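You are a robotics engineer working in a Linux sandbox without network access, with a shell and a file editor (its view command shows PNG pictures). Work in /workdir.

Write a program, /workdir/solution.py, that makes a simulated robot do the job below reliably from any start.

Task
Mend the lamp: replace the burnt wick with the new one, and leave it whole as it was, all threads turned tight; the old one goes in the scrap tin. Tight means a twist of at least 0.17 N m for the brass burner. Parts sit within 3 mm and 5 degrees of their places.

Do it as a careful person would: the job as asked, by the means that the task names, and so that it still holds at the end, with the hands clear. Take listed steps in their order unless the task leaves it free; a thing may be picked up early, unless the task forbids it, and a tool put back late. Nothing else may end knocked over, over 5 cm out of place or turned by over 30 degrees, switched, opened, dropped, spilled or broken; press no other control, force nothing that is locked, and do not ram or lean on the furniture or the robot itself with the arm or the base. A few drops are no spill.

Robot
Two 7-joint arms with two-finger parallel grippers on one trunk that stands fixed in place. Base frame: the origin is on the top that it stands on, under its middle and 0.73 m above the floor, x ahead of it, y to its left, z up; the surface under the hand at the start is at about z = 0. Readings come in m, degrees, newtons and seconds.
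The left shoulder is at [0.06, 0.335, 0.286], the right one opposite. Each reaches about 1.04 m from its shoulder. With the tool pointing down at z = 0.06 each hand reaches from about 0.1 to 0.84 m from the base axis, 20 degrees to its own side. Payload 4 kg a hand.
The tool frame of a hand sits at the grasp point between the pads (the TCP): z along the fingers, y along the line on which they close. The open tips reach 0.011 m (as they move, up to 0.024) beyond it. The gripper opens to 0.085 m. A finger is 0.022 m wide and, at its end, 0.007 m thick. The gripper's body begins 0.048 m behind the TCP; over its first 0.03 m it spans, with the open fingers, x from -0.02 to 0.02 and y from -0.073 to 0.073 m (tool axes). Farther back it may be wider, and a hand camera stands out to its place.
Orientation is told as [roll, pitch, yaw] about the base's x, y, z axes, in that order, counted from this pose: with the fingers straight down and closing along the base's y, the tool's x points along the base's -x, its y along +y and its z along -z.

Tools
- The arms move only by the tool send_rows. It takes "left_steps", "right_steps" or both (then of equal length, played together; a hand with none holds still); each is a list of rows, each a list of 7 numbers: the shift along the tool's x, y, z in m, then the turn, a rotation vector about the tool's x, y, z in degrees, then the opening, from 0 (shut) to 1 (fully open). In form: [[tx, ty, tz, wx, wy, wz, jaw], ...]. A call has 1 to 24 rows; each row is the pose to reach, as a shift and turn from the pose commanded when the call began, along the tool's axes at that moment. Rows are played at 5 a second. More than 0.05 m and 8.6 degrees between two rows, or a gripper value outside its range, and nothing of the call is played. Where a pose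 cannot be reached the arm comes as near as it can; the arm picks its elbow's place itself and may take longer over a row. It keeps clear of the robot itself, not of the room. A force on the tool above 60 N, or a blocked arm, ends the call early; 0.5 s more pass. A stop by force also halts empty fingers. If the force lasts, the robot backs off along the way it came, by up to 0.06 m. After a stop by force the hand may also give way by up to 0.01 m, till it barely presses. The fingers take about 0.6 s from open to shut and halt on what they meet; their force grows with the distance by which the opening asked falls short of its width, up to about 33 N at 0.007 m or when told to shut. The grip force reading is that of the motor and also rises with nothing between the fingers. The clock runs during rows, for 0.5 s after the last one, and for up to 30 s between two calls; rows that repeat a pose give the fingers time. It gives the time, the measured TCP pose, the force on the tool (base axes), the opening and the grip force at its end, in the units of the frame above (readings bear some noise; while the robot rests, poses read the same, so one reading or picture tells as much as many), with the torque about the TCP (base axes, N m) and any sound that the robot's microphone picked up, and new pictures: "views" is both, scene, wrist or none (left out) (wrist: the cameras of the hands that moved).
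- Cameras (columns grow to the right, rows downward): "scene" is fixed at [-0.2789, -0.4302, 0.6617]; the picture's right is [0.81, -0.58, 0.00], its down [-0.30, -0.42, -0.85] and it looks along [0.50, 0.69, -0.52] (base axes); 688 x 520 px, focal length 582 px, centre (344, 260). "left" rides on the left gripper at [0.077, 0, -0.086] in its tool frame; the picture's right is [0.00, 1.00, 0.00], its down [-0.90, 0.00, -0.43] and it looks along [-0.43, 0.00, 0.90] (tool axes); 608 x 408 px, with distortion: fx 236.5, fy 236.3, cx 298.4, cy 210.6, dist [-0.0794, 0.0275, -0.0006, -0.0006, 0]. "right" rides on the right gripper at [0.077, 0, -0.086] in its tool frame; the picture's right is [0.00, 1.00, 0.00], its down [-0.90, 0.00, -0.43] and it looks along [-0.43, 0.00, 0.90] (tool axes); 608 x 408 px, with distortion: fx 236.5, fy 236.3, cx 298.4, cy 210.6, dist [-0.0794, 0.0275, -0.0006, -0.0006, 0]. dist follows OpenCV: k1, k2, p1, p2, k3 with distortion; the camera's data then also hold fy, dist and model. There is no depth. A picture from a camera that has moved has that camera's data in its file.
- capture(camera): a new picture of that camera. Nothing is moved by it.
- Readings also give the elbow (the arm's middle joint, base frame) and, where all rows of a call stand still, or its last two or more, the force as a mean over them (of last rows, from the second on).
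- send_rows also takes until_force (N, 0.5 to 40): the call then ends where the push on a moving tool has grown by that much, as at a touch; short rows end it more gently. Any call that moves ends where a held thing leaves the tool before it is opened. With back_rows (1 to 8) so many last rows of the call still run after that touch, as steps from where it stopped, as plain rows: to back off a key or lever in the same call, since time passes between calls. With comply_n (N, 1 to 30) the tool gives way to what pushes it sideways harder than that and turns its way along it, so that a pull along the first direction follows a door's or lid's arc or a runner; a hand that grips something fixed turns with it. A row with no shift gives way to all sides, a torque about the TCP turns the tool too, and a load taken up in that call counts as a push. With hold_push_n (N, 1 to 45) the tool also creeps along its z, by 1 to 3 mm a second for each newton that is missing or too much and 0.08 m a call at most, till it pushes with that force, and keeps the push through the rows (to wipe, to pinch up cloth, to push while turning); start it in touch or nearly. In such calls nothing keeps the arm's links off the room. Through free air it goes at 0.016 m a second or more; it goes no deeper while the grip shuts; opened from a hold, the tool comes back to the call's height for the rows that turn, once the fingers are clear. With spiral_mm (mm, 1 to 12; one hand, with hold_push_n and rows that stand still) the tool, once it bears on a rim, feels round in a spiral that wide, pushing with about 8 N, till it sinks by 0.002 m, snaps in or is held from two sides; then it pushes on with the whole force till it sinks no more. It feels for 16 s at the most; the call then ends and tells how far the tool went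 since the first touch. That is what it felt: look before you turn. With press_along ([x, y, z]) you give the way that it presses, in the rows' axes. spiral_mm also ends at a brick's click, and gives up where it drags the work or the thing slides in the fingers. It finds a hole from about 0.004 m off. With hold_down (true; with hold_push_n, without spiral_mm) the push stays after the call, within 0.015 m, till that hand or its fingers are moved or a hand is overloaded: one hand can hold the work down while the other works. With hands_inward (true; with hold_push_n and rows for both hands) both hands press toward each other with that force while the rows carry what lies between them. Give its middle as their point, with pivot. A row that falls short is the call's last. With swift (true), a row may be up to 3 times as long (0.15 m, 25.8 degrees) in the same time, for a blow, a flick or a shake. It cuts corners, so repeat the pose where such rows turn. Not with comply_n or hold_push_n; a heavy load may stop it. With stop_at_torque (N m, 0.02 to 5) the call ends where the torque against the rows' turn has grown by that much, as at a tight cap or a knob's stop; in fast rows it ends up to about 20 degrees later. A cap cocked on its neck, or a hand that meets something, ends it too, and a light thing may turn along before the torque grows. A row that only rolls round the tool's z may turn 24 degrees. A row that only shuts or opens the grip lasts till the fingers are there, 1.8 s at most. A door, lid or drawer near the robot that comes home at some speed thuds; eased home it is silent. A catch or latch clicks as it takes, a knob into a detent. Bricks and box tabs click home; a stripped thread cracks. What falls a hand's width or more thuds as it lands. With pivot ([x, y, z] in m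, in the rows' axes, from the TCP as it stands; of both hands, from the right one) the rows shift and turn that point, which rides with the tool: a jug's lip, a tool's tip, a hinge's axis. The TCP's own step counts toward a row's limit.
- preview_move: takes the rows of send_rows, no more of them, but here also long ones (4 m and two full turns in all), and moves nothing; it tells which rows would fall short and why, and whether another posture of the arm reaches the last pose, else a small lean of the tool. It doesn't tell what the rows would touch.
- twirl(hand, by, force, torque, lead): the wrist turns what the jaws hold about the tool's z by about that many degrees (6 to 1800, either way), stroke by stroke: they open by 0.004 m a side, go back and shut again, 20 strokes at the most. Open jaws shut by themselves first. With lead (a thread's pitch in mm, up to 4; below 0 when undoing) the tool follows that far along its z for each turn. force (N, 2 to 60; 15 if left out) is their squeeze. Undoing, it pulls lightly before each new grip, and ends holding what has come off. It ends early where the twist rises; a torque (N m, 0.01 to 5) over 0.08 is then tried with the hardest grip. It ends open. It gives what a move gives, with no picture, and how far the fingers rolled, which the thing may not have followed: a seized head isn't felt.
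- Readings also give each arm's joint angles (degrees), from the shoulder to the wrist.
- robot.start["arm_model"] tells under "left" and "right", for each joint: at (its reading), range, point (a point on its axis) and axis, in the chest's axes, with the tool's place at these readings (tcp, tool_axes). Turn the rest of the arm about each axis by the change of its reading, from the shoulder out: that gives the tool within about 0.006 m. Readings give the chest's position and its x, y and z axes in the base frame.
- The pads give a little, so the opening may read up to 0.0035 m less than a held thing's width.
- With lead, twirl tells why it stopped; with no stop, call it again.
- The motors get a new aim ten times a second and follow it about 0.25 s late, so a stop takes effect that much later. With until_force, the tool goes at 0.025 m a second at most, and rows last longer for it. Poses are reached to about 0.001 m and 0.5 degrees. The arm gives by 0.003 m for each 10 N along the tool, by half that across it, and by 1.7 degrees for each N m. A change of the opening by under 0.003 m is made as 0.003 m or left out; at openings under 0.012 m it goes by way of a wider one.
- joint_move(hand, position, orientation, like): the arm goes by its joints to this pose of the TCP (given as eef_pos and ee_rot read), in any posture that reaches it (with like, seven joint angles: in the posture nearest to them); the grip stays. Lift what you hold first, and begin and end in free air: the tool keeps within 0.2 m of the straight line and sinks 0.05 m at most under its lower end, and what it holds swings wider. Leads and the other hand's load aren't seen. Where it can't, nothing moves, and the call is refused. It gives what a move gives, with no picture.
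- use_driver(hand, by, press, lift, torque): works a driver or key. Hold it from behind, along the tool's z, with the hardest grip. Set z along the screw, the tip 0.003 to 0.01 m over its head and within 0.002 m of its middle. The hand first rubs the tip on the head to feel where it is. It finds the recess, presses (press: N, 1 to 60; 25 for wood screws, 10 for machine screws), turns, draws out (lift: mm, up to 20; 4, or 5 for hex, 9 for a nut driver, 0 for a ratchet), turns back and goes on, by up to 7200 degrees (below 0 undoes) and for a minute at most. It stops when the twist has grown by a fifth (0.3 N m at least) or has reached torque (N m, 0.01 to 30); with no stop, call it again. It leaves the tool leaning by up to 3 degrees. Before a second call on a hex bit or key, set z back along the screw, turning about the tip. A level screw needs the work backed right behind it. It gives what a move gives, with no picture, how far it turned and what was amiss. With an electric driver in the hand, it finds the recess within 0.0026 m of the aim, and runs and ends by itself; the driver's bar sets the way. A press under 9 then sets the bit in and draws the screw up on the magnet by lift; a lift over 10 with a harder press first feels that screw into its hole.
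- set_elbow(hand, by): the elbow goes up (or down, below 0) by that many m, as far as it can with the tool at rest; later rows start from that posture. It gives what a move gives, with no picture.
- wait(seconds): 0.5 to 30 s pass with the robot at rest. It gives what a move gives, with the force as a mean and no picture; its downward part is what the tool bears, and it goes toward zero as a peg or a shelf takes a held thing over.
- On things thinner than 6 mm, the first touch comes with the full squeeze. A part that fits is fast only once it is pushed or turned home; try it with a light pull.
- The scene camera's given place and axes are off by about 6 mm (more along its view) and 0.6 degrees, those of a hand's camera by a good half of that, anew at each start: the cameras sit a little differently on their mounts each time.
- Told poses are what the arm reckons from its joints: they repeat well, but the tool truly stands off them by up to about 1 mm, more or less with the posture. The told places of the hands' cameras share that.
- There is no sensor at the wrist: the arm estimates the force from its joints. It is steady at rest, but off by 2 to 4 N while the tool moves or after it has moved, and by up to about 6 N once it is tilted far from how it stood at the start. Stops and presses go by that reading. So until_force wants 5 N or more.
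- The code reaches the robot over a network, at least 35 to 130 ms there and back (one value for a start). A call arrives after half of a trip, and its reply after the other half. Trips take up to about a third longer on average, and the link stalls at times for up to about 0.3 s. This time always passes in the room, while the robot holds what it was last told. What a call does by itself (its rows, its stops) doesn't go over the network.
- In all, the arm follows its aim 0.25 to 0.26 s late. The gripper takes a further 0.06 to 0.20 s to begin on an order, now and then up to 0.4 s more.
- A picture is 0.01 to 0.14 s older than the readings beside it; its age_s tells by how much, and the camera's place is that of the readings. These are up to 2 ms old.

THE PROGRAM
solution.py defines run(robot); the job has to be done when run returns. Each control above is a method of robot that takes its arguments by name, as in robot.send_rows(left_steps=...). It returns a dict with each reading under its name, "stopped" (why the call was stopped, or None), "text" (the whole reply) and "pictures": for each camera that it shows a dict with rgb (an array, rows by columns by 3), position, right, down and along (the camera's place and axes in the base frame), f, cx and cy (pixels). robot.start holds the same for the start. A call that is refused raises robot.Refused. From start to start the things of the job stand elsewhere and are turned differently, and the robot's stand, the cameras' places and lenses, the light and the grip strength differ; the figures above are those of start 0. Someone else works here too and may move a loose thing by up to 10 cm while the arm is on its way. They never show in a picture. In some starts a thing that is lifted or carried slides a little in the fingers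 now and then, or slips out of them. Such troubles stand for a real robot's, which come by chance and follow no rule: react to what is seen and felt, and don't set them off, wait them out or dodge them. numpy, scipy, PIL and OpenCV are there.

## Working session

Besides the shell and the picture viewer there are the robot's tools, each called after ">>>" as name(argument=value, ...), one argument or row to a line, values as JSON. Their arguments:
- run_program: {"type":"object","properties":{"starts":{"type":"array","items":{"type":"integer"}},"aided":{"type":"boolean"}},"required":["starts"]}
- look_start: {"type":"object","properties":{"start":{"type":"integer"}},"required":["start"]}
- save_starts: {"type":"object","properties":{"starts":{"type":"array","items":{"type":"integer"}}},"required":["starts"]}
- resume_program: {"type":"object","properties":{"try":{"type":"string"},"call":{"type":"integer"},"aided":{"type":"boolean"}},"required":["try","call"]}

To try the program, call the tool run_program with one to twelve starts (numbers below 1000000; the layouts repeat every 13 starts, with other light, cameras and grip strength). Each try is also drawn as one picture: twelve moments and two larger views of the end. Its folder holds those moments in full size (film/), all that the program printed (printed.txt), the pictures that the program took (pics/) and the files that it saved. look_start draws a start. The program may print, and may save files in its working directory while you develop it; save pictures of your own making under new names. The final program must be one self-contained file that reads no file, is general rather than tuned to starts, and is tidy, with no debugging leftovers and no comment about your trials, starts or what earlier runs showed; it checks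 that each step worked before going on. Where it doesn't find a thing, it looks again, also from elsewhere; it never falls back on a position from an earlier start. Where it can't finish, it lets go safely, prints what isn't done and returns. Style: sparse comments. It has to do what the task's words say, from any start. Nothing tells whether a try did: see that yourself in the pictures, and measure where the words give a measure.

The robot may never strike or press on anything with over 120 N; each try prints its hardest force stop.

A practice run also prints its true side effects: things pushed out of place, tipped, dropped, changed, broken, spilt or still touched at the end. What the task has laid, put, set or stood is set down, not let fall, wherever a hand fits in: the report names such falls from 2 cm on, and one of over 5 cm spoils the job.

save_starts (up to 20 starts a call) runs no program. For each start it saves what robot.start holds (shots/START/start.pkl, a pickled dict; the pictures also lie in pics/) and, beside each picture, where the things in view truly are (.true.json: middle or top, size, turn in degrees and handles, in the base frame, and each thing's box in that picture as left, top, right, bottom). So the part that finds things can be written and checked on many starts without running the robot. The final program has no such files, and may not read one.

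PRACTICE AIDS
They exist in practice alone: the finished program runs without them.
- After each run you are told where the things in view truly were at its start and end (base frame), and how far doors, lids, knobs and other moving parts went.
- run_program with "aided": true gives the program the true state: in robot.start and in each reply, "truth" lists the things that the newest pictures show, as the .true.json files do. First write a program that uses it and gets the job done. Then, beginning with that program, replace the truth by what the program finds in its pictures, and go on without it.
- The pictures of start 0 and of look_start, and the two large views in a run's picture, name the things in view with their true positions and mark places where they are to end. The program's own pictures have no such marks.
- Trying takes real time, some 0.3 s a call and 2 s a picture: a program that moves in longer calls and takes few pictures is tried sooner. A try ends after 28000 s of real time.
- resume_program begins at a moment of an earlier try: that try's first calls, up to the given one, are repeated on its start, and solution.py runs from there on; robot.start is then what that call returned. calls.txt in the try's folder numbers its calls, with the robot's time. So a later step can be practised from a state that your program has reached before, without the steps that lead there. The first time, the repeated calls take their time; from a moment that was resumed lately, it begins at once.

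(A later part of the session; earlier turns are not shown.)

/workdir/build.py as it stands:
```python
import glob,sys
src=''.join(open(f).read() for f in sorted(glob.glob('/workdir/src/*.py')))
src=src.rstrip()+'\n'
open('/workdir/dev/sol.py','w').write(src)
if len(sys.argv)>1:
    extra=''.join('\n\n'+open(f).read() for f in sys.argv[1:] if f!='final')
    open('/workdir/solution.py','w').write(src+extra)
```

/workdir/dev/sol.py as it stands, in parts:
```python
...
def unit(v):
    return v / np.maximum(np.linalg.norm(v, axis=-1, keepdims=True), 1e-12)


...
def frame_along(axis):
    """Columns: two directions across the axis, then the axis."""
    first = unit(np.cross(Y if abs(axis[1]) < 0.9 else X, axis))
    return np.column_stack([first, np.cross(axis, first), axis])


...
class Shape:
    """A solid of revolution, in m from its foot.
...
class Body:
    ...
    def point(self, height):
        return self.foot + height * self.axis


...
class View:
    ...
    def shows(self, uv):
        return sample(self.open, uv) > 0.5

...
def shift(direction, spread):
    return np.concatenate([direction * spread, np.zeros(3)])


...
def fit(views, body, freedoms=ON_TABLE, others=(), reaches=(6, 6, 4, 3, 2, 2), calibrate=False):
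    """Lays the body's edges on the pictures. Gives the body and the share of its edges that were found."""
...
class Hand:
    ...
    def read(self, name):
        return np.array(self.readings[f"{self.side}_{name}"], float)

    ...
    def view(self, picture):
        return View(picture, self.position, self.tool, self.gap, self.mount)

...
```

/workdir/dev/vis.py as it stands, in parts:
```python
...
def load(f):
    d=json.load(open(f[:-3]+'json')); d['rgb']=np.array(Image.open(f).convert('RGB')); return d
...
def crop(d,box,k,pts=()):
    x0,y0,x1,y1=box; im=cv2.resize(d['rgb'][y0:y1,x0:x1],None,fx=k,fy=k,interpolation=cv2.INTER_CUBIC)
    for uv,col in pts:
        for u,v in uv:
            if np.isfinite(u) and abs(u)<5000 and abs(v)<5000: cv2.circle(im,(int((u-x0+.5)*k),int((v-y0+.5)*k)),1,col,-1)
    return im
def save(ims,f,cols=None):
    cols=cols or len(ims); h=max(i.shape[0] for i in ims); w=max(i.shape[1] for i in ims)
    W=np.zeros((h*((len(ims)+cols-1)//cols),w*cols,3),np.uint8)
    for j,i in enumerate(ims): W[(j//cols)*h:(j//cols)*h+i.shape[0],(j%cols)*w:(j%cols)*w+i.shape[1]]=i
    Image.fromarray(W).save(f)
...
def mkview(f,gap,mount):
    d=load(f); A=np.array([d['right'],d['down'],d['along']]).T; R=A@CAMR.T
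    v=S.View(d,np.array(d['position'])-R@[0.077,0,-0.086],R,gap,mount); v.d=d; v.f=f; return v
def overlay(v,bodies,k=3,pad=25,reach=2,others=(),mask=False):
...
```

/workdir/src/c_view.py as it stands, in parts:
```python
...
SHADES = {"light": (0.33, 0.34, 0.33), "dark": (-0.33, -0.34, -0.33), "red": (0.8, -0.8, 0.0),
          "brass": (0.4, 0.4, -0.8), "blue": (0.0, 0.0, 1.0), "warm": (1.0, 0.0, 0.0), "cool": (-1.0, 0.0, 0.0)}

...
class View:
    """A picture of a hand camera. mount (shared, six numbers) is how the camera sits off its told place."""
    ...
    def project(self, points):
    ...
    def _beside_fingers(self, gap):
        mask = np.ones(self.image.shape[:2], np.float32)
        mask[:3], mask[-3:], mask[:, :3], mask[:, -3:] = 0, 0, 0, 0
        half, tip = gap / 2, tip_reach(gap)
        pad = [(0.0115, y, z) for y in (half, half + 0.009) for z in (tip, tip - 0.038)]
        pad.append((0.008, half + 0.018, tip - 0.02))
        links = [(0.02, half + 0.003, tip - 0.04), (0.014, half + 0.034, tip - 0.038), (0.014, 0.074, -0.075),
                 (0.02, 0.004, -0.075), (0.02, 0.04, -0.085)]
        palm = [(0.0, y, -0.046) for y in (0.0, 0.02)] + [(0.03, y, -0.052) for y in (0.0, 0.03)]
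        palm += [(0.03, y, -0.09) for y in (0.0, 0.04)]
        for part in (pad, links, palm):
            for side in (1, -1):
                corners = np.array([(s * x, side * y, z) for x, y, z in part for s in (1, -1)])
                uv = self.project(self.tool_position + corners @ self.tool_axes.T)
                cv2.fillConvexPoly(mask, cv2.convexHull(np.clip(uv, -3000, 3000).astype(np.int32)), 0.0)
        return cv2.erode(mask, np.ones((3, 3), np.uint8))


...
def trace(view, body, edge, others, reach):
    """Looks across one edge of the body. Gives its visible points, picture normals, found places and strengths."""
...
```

View /workdir/tmp/a.png

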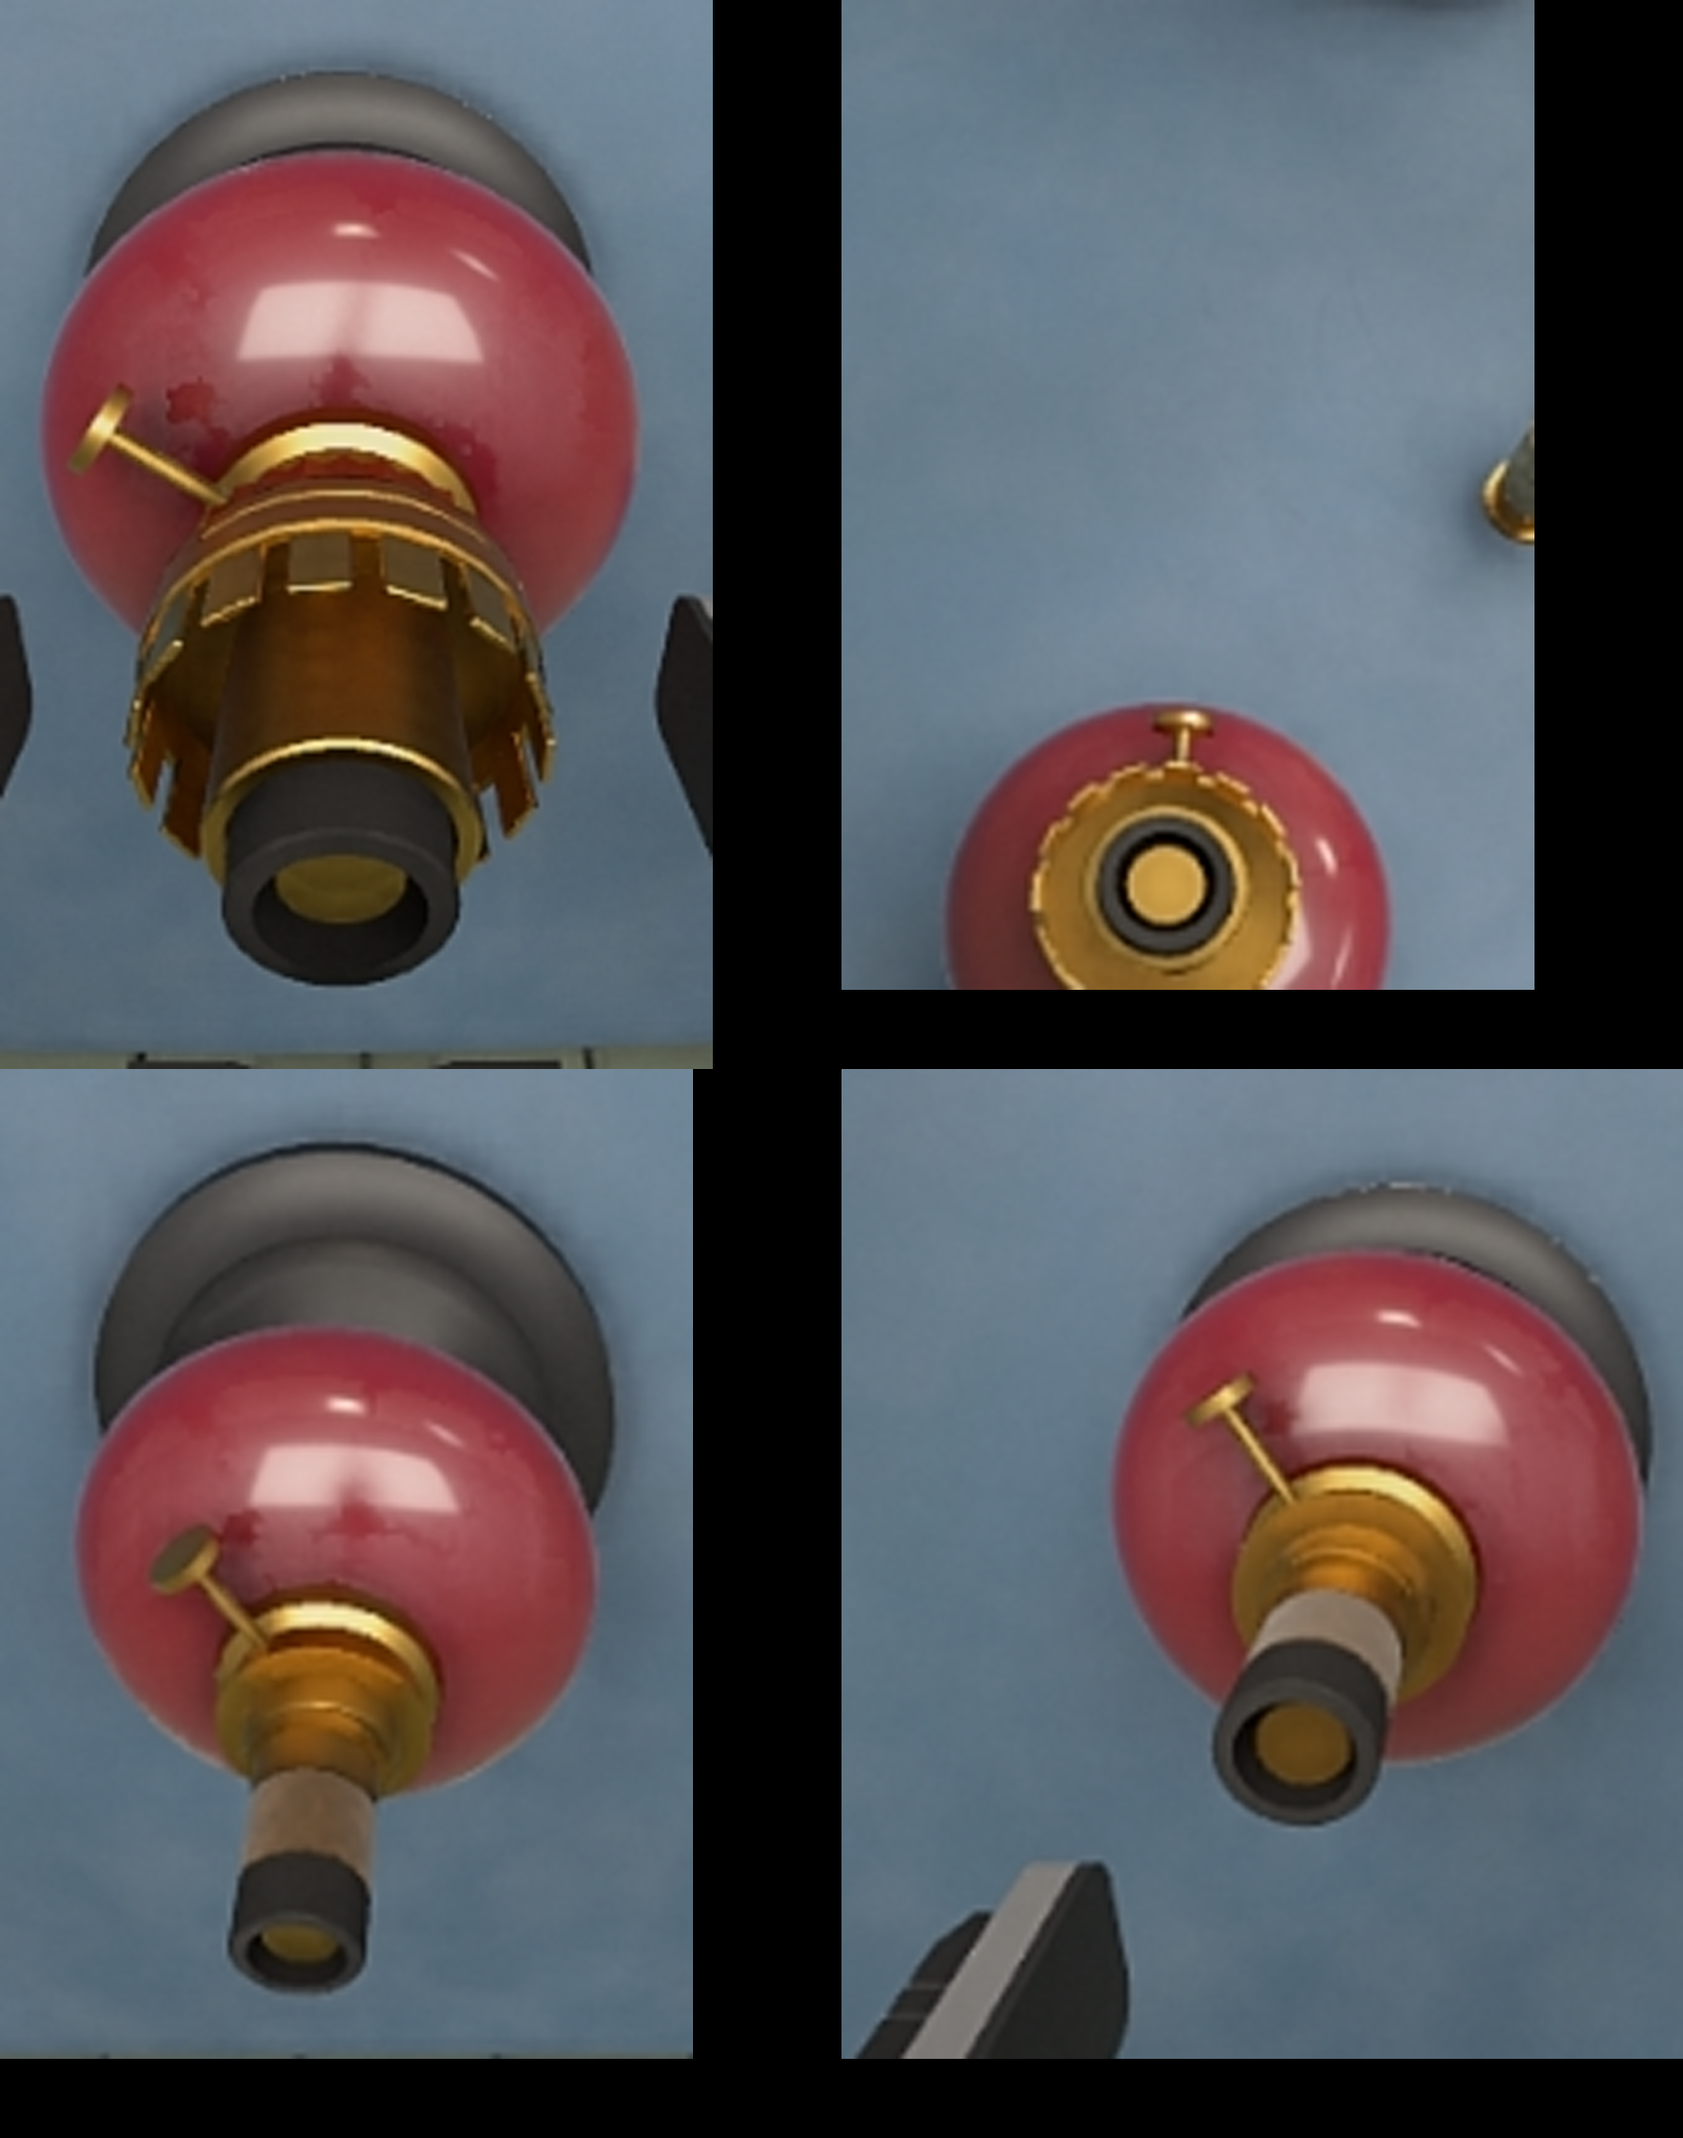

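```bash
cd /workdir && python3 - <<'EOF'
import re
s=open('src/c_view.py').read()
old=s[s.index("        pad = [(0.0115"):s.index("        for part in (pad")]
new='''        pad = [(0.011, y, z) for y in (half, half + 0.008) for z in (tip - 0.001, tip - 0.038)]
        pad.append((0.007, half + 0.018, tip - 0.02))
        links = [(0.015, half + 0.002, tip - 0.041), (0.014, half + 0.034, tip - 0.038), (0.014, 0.074, -0.07),
                 (0.02, 0.008, -0.08), (0.02, 0.04, -0.085)]
        palm = [(0.012, 0.018, -0.052), (0.03, 0.025, -0.069), (0.04, 0.04, -0.085)]
'''
s=s.replace(old,new)
open('src/c_view.py','w').write(s)
EOF
python3 build.py; cat >> dev/vis.py <<'EOF'
def logview(e,mount):
    v=S.View(e[1],e[2],e[3],e[4],mount); v.d=e[1]; return v
def maskim(v):
    im=v.d['rgb'].copy(); e=cv2.morphologyEx((v.open>.5).astype(np.uint8),cv2.MORPH_GRADIENT,np.ones((2,2),np.uint8))>0; im[e]=(255,255,0); return im
EOF
cat > dev/t4.py <<'EOF'
from vis import *
import pickle
log=pickle.load(open('runs/012_start10/log.pkl','rb'))
m=np.zeros(6)
ims=[maskim(logview(log[i],m)) for i in (19,20,6)]
fs=sorted(glob.glob('runs/006_start0/pics/*_right.png')); print([f[-13:-10] for f in fs])
ims.append(maskim(mkview('runs/006_start0/pics/108_right.png',.085,m)))
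save([cv2.resize(i[200:],None,fx=1.5,fy=1.5) for i in ims],'tmp/a.png',2)
print(log[19][5])
EOF
python3 dev/t4.py
```

```text
['073', '081', '083', '088', '090', '093', '095', '097', '099', '105', '108', '110', '114']
[{'name': 'oil lamp base', 'centre': [0.328, -0.057, 0.081], 'size': [0.128, 0.128, 0.162], 'yaw': -85.0, 'tilt': 0, 'foot_top_z': [0.0, 0.162]}, {'name': 'new wick', 'centre': [0.158, -0.121, 0.023], 'size': [0.027, 0.027, 0.046], 'yaw': -114.0, 'tilt': 0, 'foot_top_z': [0.0, 0.046]}, {'name': 'glass chimney', 'centre': [0.399, 0.121, 0.075], 'size': [0.043, 0.043, 0.15], 'yaw': -85.0, 'tilt': 0, 'foot_top_z': [0.0, 0.15]}, {'name': 'brass burner', 'centre': [0.328, -0.057, 0.135], 'size': [0.051, 0.051, 0.046], 'yaw': -85.0, 'tilt': 0, 'foot_top_z': [0.112, 0.158]}, {'name': 'burnt wick', 'centre': [0.328, -0.057, 0.143], 'size': [0.027, 0.027, 0.046], 'yaw': -85.0, 'tilt': 0, 'foot_top_z': [0.12, 0.166]}, {'name': 'paraffin scrap', 'top': [0.02, -0.17, 0.004], 'size': [0.114, 0.084], 'yaw': 73.0}, {'name': 'scrap tin', 'centre': [0.02, -0.17, 0.013], 'size': [0.12, 0.09, 0.026], 'yaw': 73.0, 'tilt': 0, 'foot_top_z': [0.0, 0.026]}, {'name': 'lamp leaflet', 'centre': [0.286, 0.348, 0.133], 'size': [0.42, 0.193, 0.265], 'yaw': -80.0, 'tilt': 0, 'foot_top_z': [0.0, 0.265]}]
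```

View /workdir/tmp/a.png

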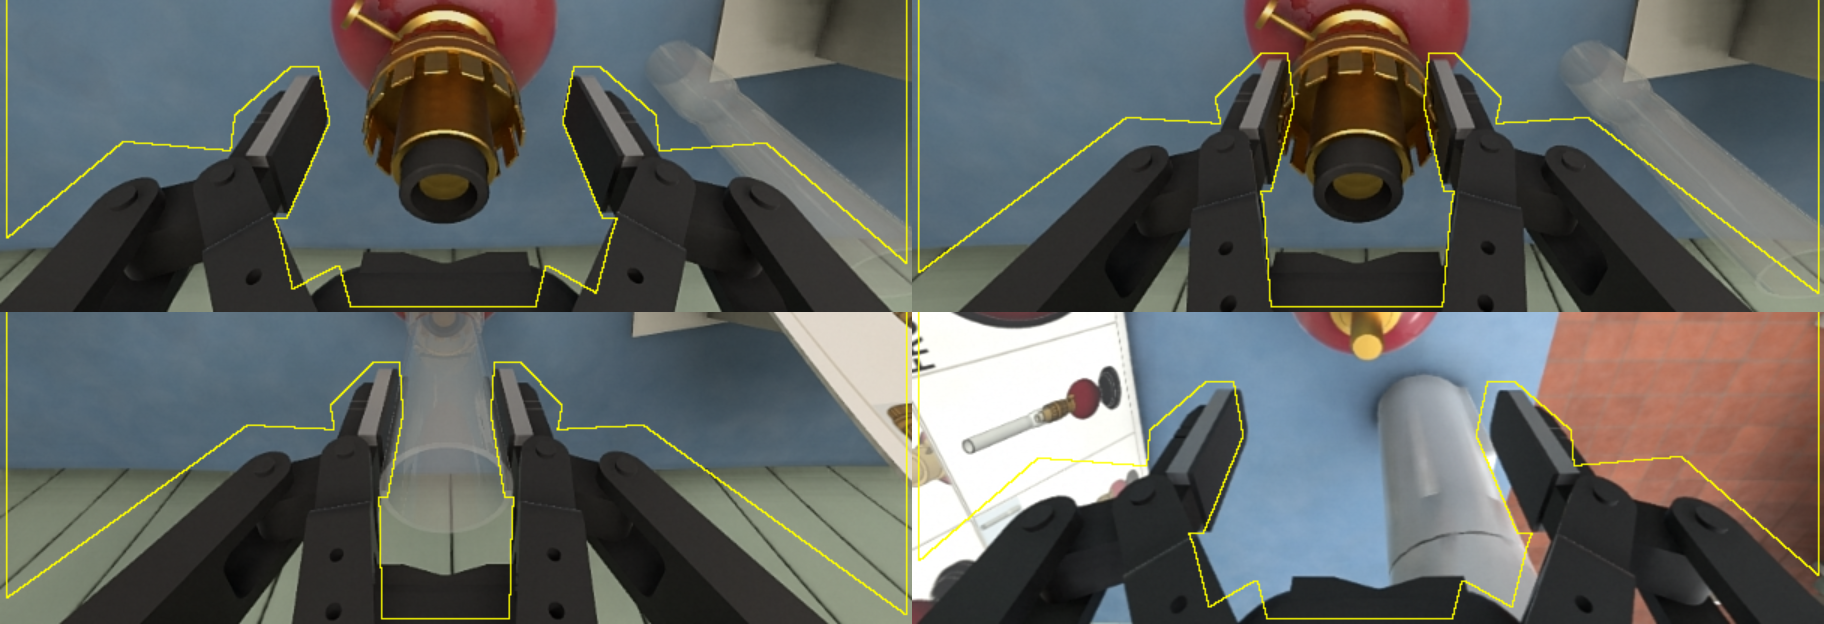

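```bash
cd /workdir && python3 - <<'EOF'
s=open('src/c_view.py').read()
s=s.replace("        palm = [(0.012, 0.018, -0.052), (0.03, 0.025, -0.069), (0.04, 0.04, -0.085)]\n","")
s=s.replace("for part in (pad, links, palm):","for part in (pad, links):")
s=s.replace("mask[:3], mask[-3:], mask[:, :3], mask[:, -3:] = 0, 0, 0, 0","mask[:3], mask[round(0.88 * len(mask)):], mask[:, :3], mask[:, -3:] = 0, 0, 0, 0")
s=s.replace('"cool": (-1.0, 0.0, 0.0)}','"cool": (-1.0, 0.0, 0.0),\n          "grey": (0.8, 0.0, -0.8), "shadow": (0.0, 0.0, -1.0)}')
open('src/c_view.py','w').write(s)
EOF
python3 build.py; cat > dev/bundle.py <<'EOF'
from vis import *
def jac_meas(v,b,e,P,n):
    kind,m,_=e; F=S.frame_along(b.axis); loc=(P-b.foot)@F; rad=S.unit(loc*[1,1,0])@F.T
    g=lambda D:np.sum((v.project(P+1e-4*D)-v.project(P))*n,-1)/1e-4
    ax=b.axis+0*rad
    if kind=='rim': j=[g(ax),g(rad)]
    elif kind=='ball': j=[g(ax),g(rad*np.hypot(loc[:,0],loc[:,1])[:,None]/m[1]),g(ax*(loc[:,2:]-m[0])/m[2])]
    else:
        t=((loc[:,2]-m[0])/(m[1]-m[0]))[:,None]; j=[0*t[:,0],0*t[:,0],g(rad*(1-t)),g(rad*t)]
    return np.array(j).T,[g(a+0*P) for a in np.eye(3)]
def bundle(obs,shapes,mounts,locks={},reaches=(5,4,3,3,2,2,2),vs=0.0003,fixmount=False,verbose=True):
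    """obs: list of (view, mountindex, [(shapename, foot, axis)]). shapes: dict. locks: {(shape,edge):[measure idx]}"""
    off={};k=0
    for nme,s in shapes.items():
        for i,e in enumerate(s.edges): off[nme,i]=k; k+=len(e[1])
    m0=k; k+=6*len(mounts); v0=k; k+=3*len(obs); N=k
    sh=np.zeros((len(obs),3))
    for reach in reaches:
        rows=[];r=[];w=[];tag=[]
        for oi,(v,mi,bs) in enumerate(obs):
            B=[S.Body(shapes[nm],f+sh[oi],a) for nm,f,a in bs]
            for (nm,_,_),b in zip(bs,B):
                for i,e in enumerate(b.shape.edges):
                    P,n,f,s=S.trace(v,b,e,[o for o in B if o is not b],reach)
                    if not len(P): continue
                    J=np.zeros((len(P),N)); jm,jt=jac_meas(v,b,e,P,n)
                    for l in locks.get((nm,i),[]): jm[:,l]=0
                    J[:,off[nm,i]:off[nm,i]+jm.shape[1]]=jm; J[:,v0+3*oi:v0+3*oi+3]=np.array(jt).T
                    now=np.sum(v.project(P)*n,-1)
                    if not fixmount:
                        for a in range(6):
                            v.mount[a]+=1e-5; J[:,m0+6*mi+a]=(np.sum(v.project(P)*n,-1)-now)/1e-5; v.mount[a]-=1e-5
                    rows.append(J); r.append(f-now); w.append(np.minimum(s/10,1)**2); tag+=[(nm,i)]*len(P)
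        J,r,w=map(np.concatenate,(rows,r,w))
        pr=np.concatenate([np.full(m0,1/.002**2),np.tile(1/S.MOUNT_SPREAD**2,len(mounts)),np.full(3*len(obs),1/vs**2)])
        x0=np.concatenate([np.zeros(m0),*mounts,sh.ravel()]); x=np.zeros(N)
        for sc in (reach/2,reach/4,reach/4):
            W=2*w/(1+((r-J@x)/sc)**2)**2; x=np.linalg.solve((J.T*W)@J+np.diag(pr),(J.T*W)@r-pr*x0)
        for nm,s in shapes.items():
            shapes[nm]=S.replace(s,edges=tuple((e[0],tuple(float(a) for a in np.round(np.array(e[1])+x[off[nm,i]:off[nm,i]+len(e[1])],5)),e[2]) for i,e in enumerate(s.edges)))
        for j,m in enumerate(mounts): m+=x[m0+6*j:m0+6*j+6]
        sh+=x[v0:].reshape(-1,3)
    res=r-J@x
    if verbose:
        for nm,s in shapes.items():
            for i,e in enumerate(s.edges):
                k=np.array([t==(nm,i) for t in tag]); g=k&(w>.06)
                print(nm,i,e,k.sum(),'inl %.2f med %.2f w %.2f'%(np.sum(g&(np.abs(res)<.7))/max(k.sum(),1),np.median(np.abs(res[g])) if g.any() else 9,w[k].mean() if k.any() else 0))
        for m in mounts: print('mount',(m*1000).round(2))
        print('view shifts',(sh*1000).round(2).tolist())
    return sh
EOF
cat > dev/t5.py <<'EOF'
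from bundle import *
import pickle
log=pickle.load(open('runs/012_start10/log.pkl','rb'))
Z=S.Z; m=np.zeros(6)
LAMP=S.Shape(edges=(("rim",(0.0,0.064),"shadow"),("rim",(0.004,0.0635),"grey"),("ball",(0.072,0.053,0.030),"red"),("rim",(0.162,0.00615),"light"),("rim",(0.099,0.024),"light")),
  solids=S.LAMP.solids,height=.162,radius=.064)
OLD=S.Shape(edges=(("rim",(0.046,0.0113),"dark"),("rim",(0.046,0.0083),"dark"),("side",(0.039,0.045,0.0113,0.0113),"dark")),solids=(),height=.046,radius=.0135)
shapes=dict(lamp=LAMP,old=OLD,burner=S.replace(S.BURNER,edges=(("rim",(0.046,0.0135),"any"),)))
obs=[]
def truth(e,n): return np.array([t for t in e[5] if t['name']==n][0]['centre'])*[1,1,0]
for i in list(range(9,21))+list(range(24,32)):
    e=log[i]; L=truth(e,'oil lamp base'); 
    if i>23: print(L,truth(e,'burnt wick'))
    obs.append((logview(e,m),0,[('lamp',L,Z),('old',L+.12*Z,Z)]+([('burner',L+.112*Z,Z)] if i<22 else [])))
sh=bundle(obs,shapes,[m],locks={('lamp',3):[0],('old',0):[0]},reaches=(8,8,6,5,4,3,3,2,2,2))
ims=[]
for k in (0,6,7,10,12,19):
    v,_,bs=obs[k]; ims.append(overlay(v,[S.Body(shapes[n],f+sh[k],a) for n,f,a in bs],k=3.3,pad=8))
save(ims,'tmp/a.png',3)
EOF
python3 dev/t5.py
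```

```text
[ 0.329 -0.087  0.   ] [ 0.329 -0.087  0.   ]
[ 0.329 -0.087  0.   ] [ 0.329 -0.087  0.   ]
[ 0.329 -0.087  0.   ] [ 0.329 -0.087  0.   ]
[ 0.329 -0.087  0.   ] [ 0.329 -0.087  0.   ]
[ 0.329 -0.087  0.   ] [ 0.329 -0.087  0.   ]
[ 0.329 -0.087  0.   ] [ 0.329 -0.087  0.   ]
[ 0.329 -0.087  0.   ] [ 0.329 -0.087  0.   ]
[ 0.329 -0.087  0.   ] [ 0.329 -0.087  0.   ]
lamp 0 ('rim', (0.00308, 0.06415), 'shadow') 488 inl 0.74 med 0.37 w 0.94
lamp 1 ('rim', (0.00444, 0.06375), 'grey') 488 inl 0.68 med 0.39 w 0.58
lamp 2 ('ball', (0.06884, 0.05492, 0.02933), 'red') 822 inl 0.97 med 0.17 w 0.95
lamp 3 ('rim', (0.162, 0.00653), 'light') 960 inl 0.89 med 0.21 w 0.91
lamp 4 ('rim', (0.10136, 0.02198), 'light') 498 inl 0.65 med 0.37 w 0.83
old 0 ('rim', (0.046, 0.01138), 'dark') 960 inl 0.53 med 0.38 w 0.68
old 1 ('rim', (0.04605, 0.00844), 'dark') 960 inl 0.78 med 0.19 w 0.80
old 2 ('side', (0.039, 0.045, 0.01178, 0.0115), 'dark') 480 inl 0.88 med 0.28 w 0.94
burner 0 ('rim', (0.04515, 0.0125), 'any') 0 inl 0.00 med 9.00 w 0.00
mount [ 0.3  -0.7  -2.19 -0.84  4.88  2.5 ]
view shifts [[1.18, 0.07, 0.45], [1.17, 0.43, 0.01], [1.47, 0.35, -0.48], [1.72, 0.07, -0.22], [1.78, 0.42, -0.22], [1.29, -0.01, 0.08], [1.72, 0.18, -0.08], [0.24, 0.16, 0.03], [0.89, 0.33, 0.0], [1.72, 0.45, -0.1], [0.97, 0.22, 0.06], [0.78, 0.04, 0.09], [0.79, 0.21, 0.18], [0.78, 0.72, -0.05], [0.95, 0.61, -0.24], [1.25, 0.34, -0.13], [1.3, 0.24, -0.21], [1.04, 0.06, 0.15], [1.28, 0.22, -0.09], [-0.0, 0.59, -0.19]]
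```

View /workdir/tmp/a.png

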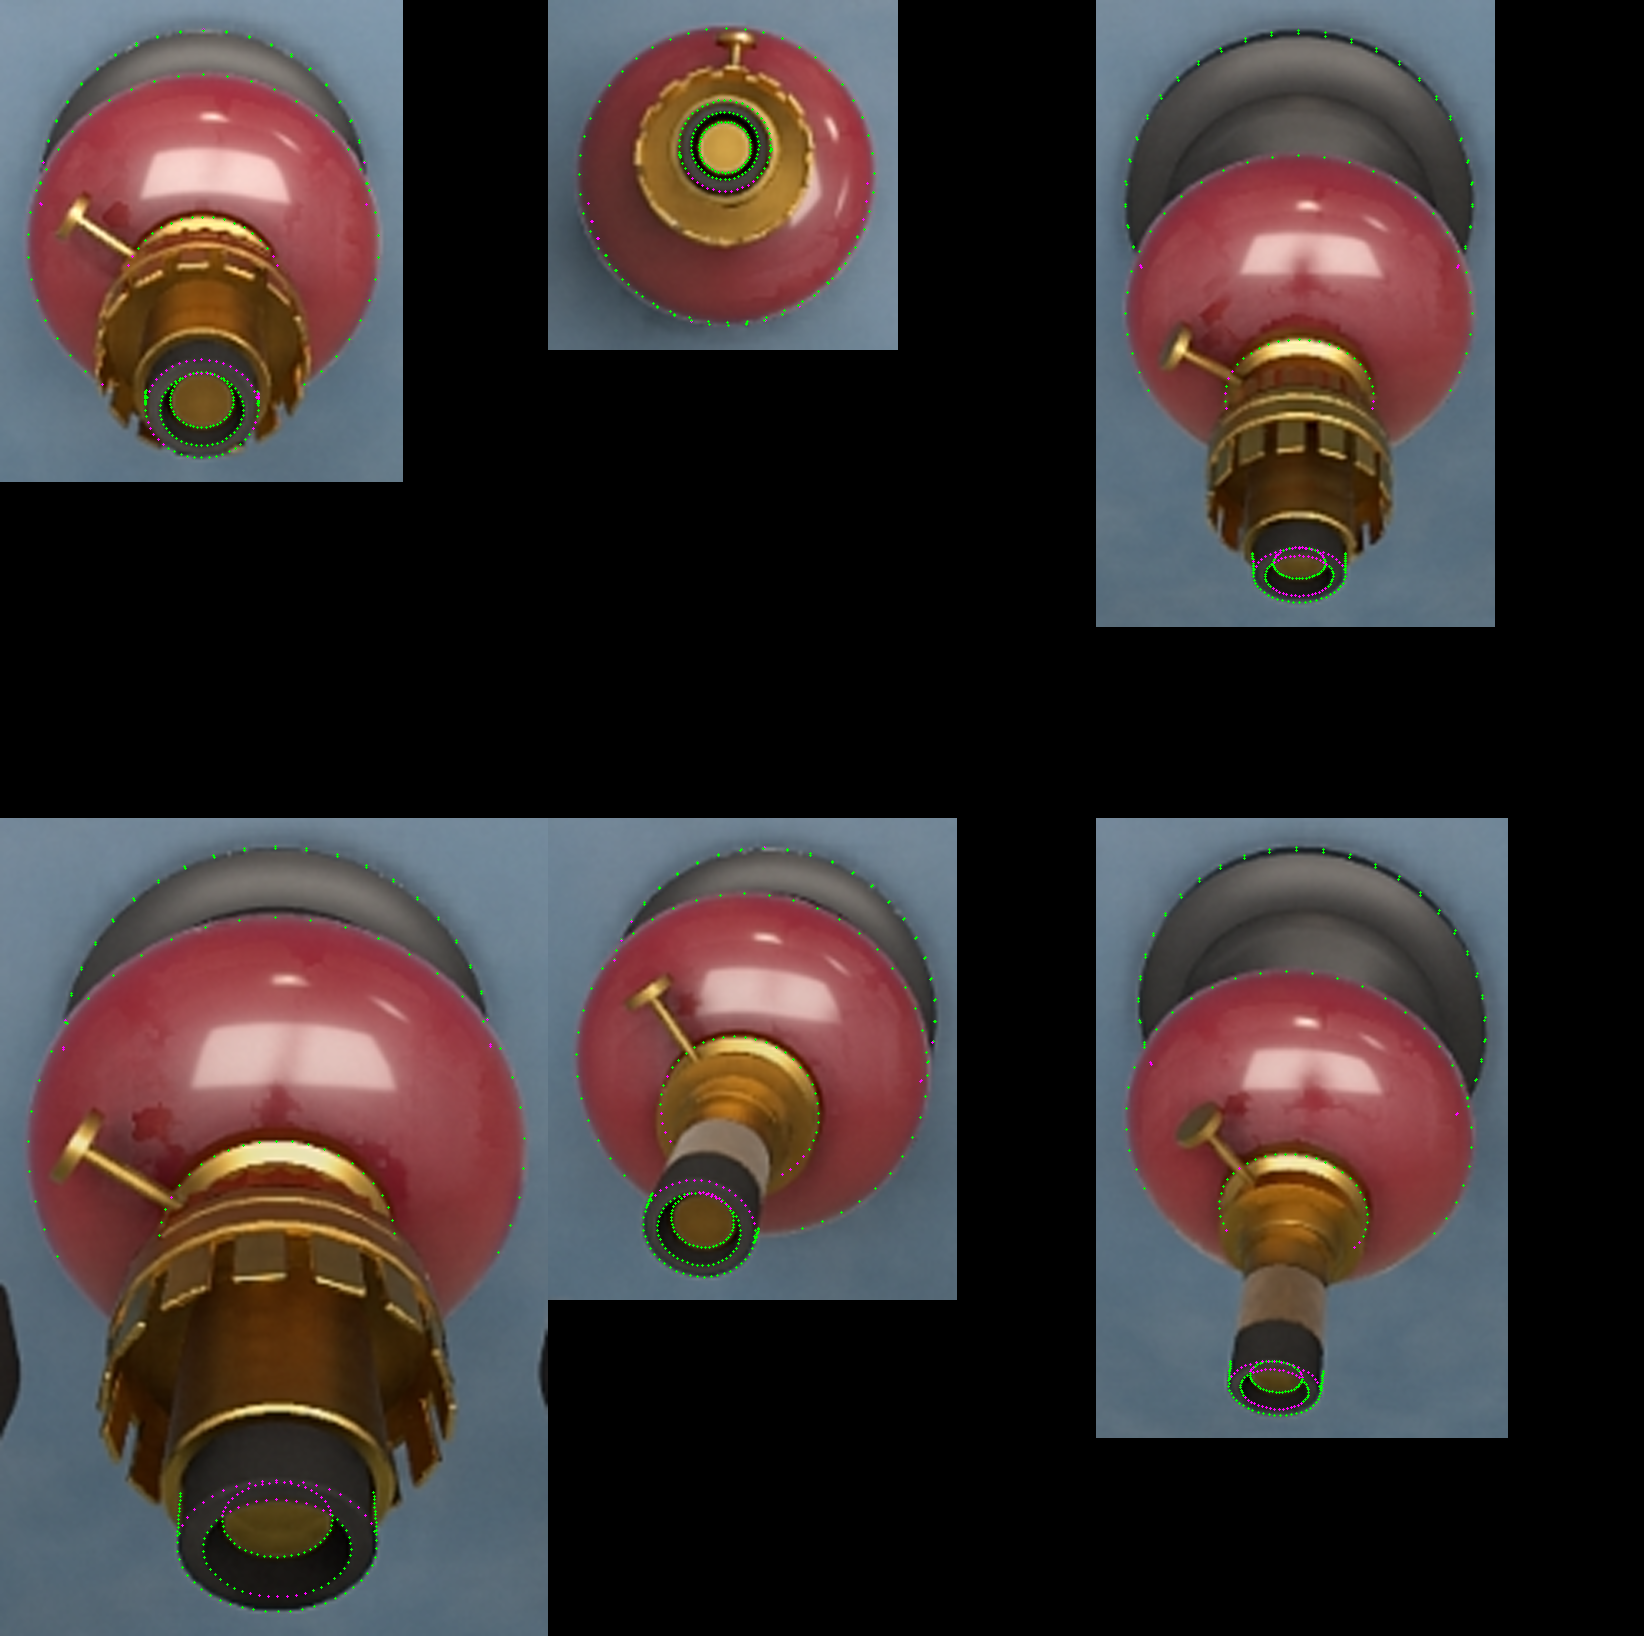

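```bash
cd /workdir && ls runs/00[3-9]*/pics/*_right.png runs/011*/pics/*_right.png | awk -F/ '{printf "%s/%s ", substr($2,1,3), substr($4,1,3)}'; cat > dev/t4.py <<'EOF'
from vis import *
fs=[f for r in ('006','007','009','011') for f in sorted(glob.glob(f'runs/{r}_start0/pics/*_right.png'))]
ims=[]
for f in fs:
    im=crop(load(f),(200,120,400,360),1); cv2.putText(im,f[5:8]+'/'+f[-13:-10],(2,14),0,.5,(255,255,0),1); ims.append(im)
save(ims,'tmp/a.png',8)
EOF
python3 dev/t4.py
```

```text
003/000 003/003 003/006 003/008 003/011 003/014 004/000 004/007 004/009 004/011 004/014 004/016 004/018 004/020 004/027 004/031 004/033 004/035 005/039 005/041 005/043 005/045 005/048 005/050 005/052 005/054 005/057 005/059 005/062 005/065 005/068 005/071 006/073 006/081 006/083 006/088 006/090 006/093 006/095 006/097 006/099 006/105 006/108 006/110 006/114 007/110 007/115 007/119 007/122 007/125 007/135 007/137 007/140 008/132 008/134 008/135 008/136 008/137 009/134 009/136 009/138 009/140 011/078 011/084 011/090 011/095 011/101 011/105 011/108 011/111 011/114 011/117 011/120 011/123 
```

View /workdir/tmp/a.png

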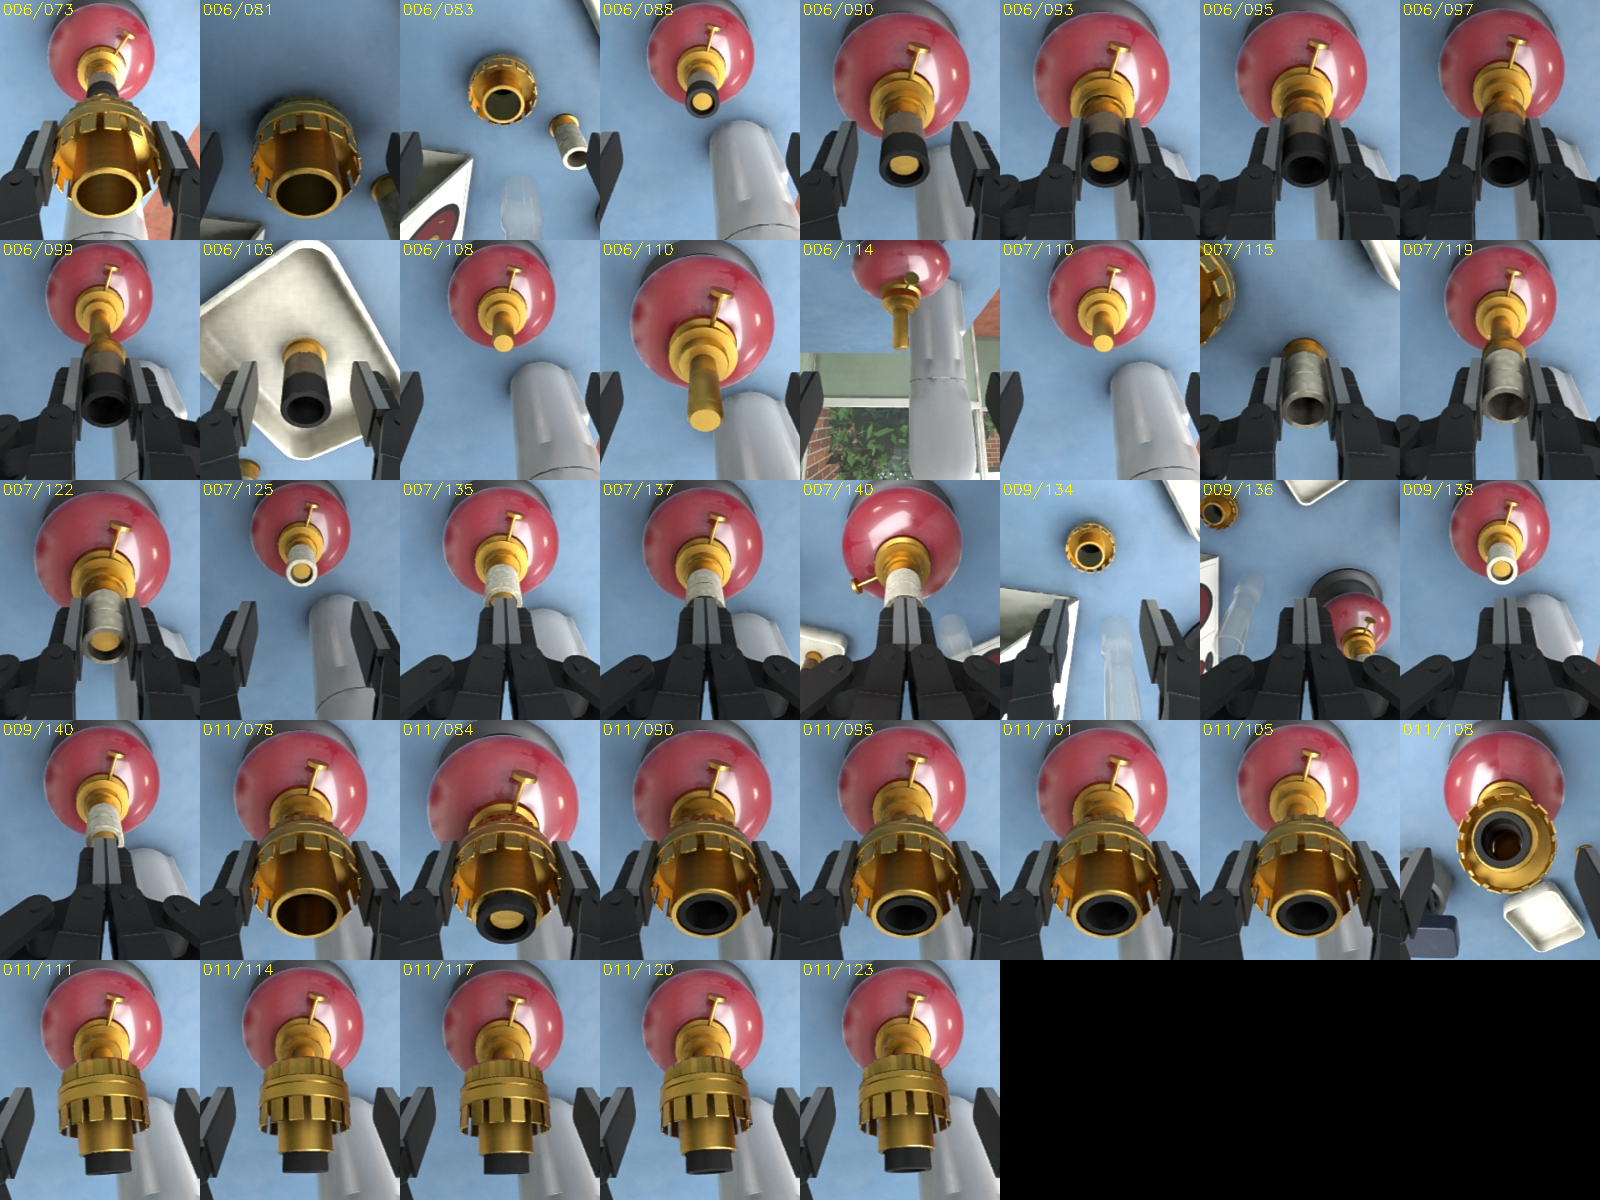

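```bash
cd /workdir && cat > dev/t5.py <<'EOF'
from bundle import *
import pickle
log=pickle.load(open('runs/012_start10/log.pkl','rb'))
Z=S.Z; m=np.array([0.3,-0.7,-2.19,-0.84,4.88,2.5])/1000; m0=np.zeros(6)
LAMP=S.Shape(edges=(("rim",(0.003,0.064),"shadow"),("ball",(0.0688,0.0549,0.0293),"red"),("rim",(0.162,0.0065),"light"),("rim",(0.1014,0.022),"light")),
  solids=S.LAMP.solids,height=.162,radius=.064)
P=lambda r,n:f'runs/{r}_start0/pics/{n:03d}_right.png'
spec=[('004',27,.085),('004',31,.085),('004',33,.085),('004',35,.085),('006',88,.085),('006',90,.051),('006',108,.085),('006',110,.085),('006',114,.085),('006',83,.085),('007',125,.085),('005',39,.051),('005',45,.051),('005',50,.051)]
V=[mkview(P(r,n),g,m0) for r,n,g in spec]
lamp=S.Body(LAMP,np.array([.122,.166,0]),Z)
for it in range(2):
    lamp,sup=S.fit(V,lamp,calibrate=True,reaches=(8,8,6,4,3,2,2)); print(lamp.foot.round(4),sup,(m0*1000).round(2))
np.save('tmp/mount0.npy',m0)
OLD=S.Shape(edges=(("rim",(0.046,0.0115),"dark"),("rim",(0.046,0.0085),"dark"),("side",(0.037,0.045,0.0115,0.0115),"dark"),("rim",(0.001,0.0135),"brass"),("rim",(0.035,0.0115),"dark")),solids=((0,.0455,.011),),height=.046,radius=.0135)
NEW=S.Shape(edges=(("rim",(0.046,0.0115),"light"),("rim",(0.046,0.0085),"dark"),("side",(0.014,0.045,0.0115,0.0115),"grey"),("rim",(0.001,0.0135),"brass"),("rim",(0.012,0.0115),"blue")),solids=((0,.0455,.011),),height=.046,radius=.0135)
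BUR=S.Shape(edges=(("rim",(0.046,0.0142),"brass"),("rim",(0.046,0.012),"dark"),("rim",(0.012,0.0255),"shadow"),("rim",(0.018,0.025),"light"),("rim",(0.027,0.025),"any"),("rim",(0.0,0.021),"shadow")),solids=((0.0,0.012,0.0195),(0.012,0.026,0.024),(0.026,0.0455,0.0137)),height=.046,radius=.0255)
CH=S.Shape(edges=(("rim",(0.150,0.0177),"warm"),("rim",(0.150,0.0162),"cool"),("side",(0.07,0.145,0.0177,0.0177),"warm"),("rim",(0.0,0.0205),"warm"),("side",(0.002,0.025,0.0213,0.0213),"warm")),solids=(),height=.15,radius=.0215)
shapes=dict(old=OLD,new=NEW,burner=BUR,chimney=CH)
obs=[]
def truth(e,n):
    t=[t for t in e[5] if t['name']==n]
    return np.array([*t[0]['centre'][:2],t[0]['foot_top_z'][0]]) if t else None
def add(v,mi,n,f,pre=True):
    if f is None: return
    b=S.Body(shapes[n],np.array(f,float),Z); uv=v.project(b.point(b.shape.height*.8))
    if not v.shows(uv): return
    b,sup=S.fit([v],b,(S.shift(S.X,.002),S.shift(S.Y,.002)),reaches=(4,3,2))
    obs.append((v,mi,[(n,b.foot,Z)]))
for i in range(32):
    e=log[i]; v=logview(e,m)
    if i not in(22,23): add(v,0,'chimney',truth(e,'glass chimney'))
    if i>8: add(v,0,'new',truth(e,'new wick'))
    if i>23: add(v,0,'burner',truth(e,'brass burner'));add(v,0,'old',truth(e,'burnt wick'))
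    if 8<i<21: add(v,0,'burner',truth(e,'brass burner'))
for r,n,g,nm,f in [('006',73,.051,'burner',-.026),('006',81,.085,'burner',(.3,0,0)),('006',83,.085,'burner',(.3,0,0)),('011',78,.051,'burner',-.026),('006',83,.085,'new',(.242,.047,0)),('007',115,.022,'new',(.242,.047,0)),('007',119,.022,'new',-.04),('007',125,.085,'new',(.122,.166,.12)),
   ('006',88,.085,'old',(.122,.166,.12)),('006',90,.051,'old',(.122,.166,.12)),('006',99,.022,'old',-.04),('006',105,.051,'old',(.193,-.07,.004))]:
    v=mkview(P(r,n),g,m0); add(v,1,nm,v.tool_position+f*Z if np.isscalar(f) else f)
sh=bundle(obs,shapes,[m,m0],locks={(n,0):[0] for n in shapes},reaches=(5,4,3,3,2,2,2),fixmount=True,vs=.0004) if 0 else None
class Keep(np.ndarray):
    def __iadd__(s,o): return s
sh=bundle(obs,shapes,[m.view(Keep),m0.view(Keep)],locks={(n,0):[0] for n in shapes},reaches=(5,4,3,3,2,2,2),fixmount=True,vs=.0004)
ims=[]
for nm in shapes:
    ks=[k for k,o in enumerate(obs) if o[2][0][0]==nm]; ks.sort(key=lambda k:np.linalg.norm(obs[k][0].centre-obs[k][2][0][1]))
    for k in ks[:4]+ks[6:7]:
        v,_,bs=obs[k]; im=overlay(v,[S.Body(shapes[n],f+sh[k],a) for n,f,a in bs],k=6 if nm!='chimney' else 3,pad=6); s=min(380/im.shape[1],420/im.shape[0]); ims.append(cv2.resize(im,None,fx=s,fy=s,interpolation=cv2.INTER_AREA))
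save(ims,'tmp/a.png',5)
EOF
python3 dev/t5.py | cut -c1-200
```

```text
[0.1237 0.1663 0.    ] 0.7477827050997783 [-3.32 -0.68  1.82  1.12  4.21 -2.24]
[0.1237 0.1663 0.    ] 0.7488913525498891 [-3.31 -0.69  1.82  1.08  4.21 -2.25]Traceback (most recent call last):
  File "/workdir/dev/t5.py", line 31, in <module>
    if i not in(22,23): add(v,0,'chimney',truth(e,'glass chimney'))
                        ~~~^^^^^^^^^^^^^^^^^^^^^^^^^^^^^^^^^^^^^^^^
  File "/workdir/dev/t5.py", line 26, in add
    if not v.shows(uv): return
           ~~~~~~~^^^^
  File "/workdir/dev/sol.py", line 149, in shows
    return sample(self.open, uv) > 0.5
           ~~~~~~^^^^^^^^^^^^^^^
  File "/workdir/dev/sol.py", line 113, in sample
    return values.reshape(-1, *image.shape[2:])[:count].reshape(*uv.shape[:-1], *image.shape[2:])
           ~~~~~~~~~~~~~~~~~~~~~~~~~~~~~~~~~~~~~~~~~~~~~~~~~~~~^^^^^^^^^^^^^^^^^^^^^^^^^^^^^^^^^^
TypeError: reshape() takes exactly 1 argument (0 given)
```

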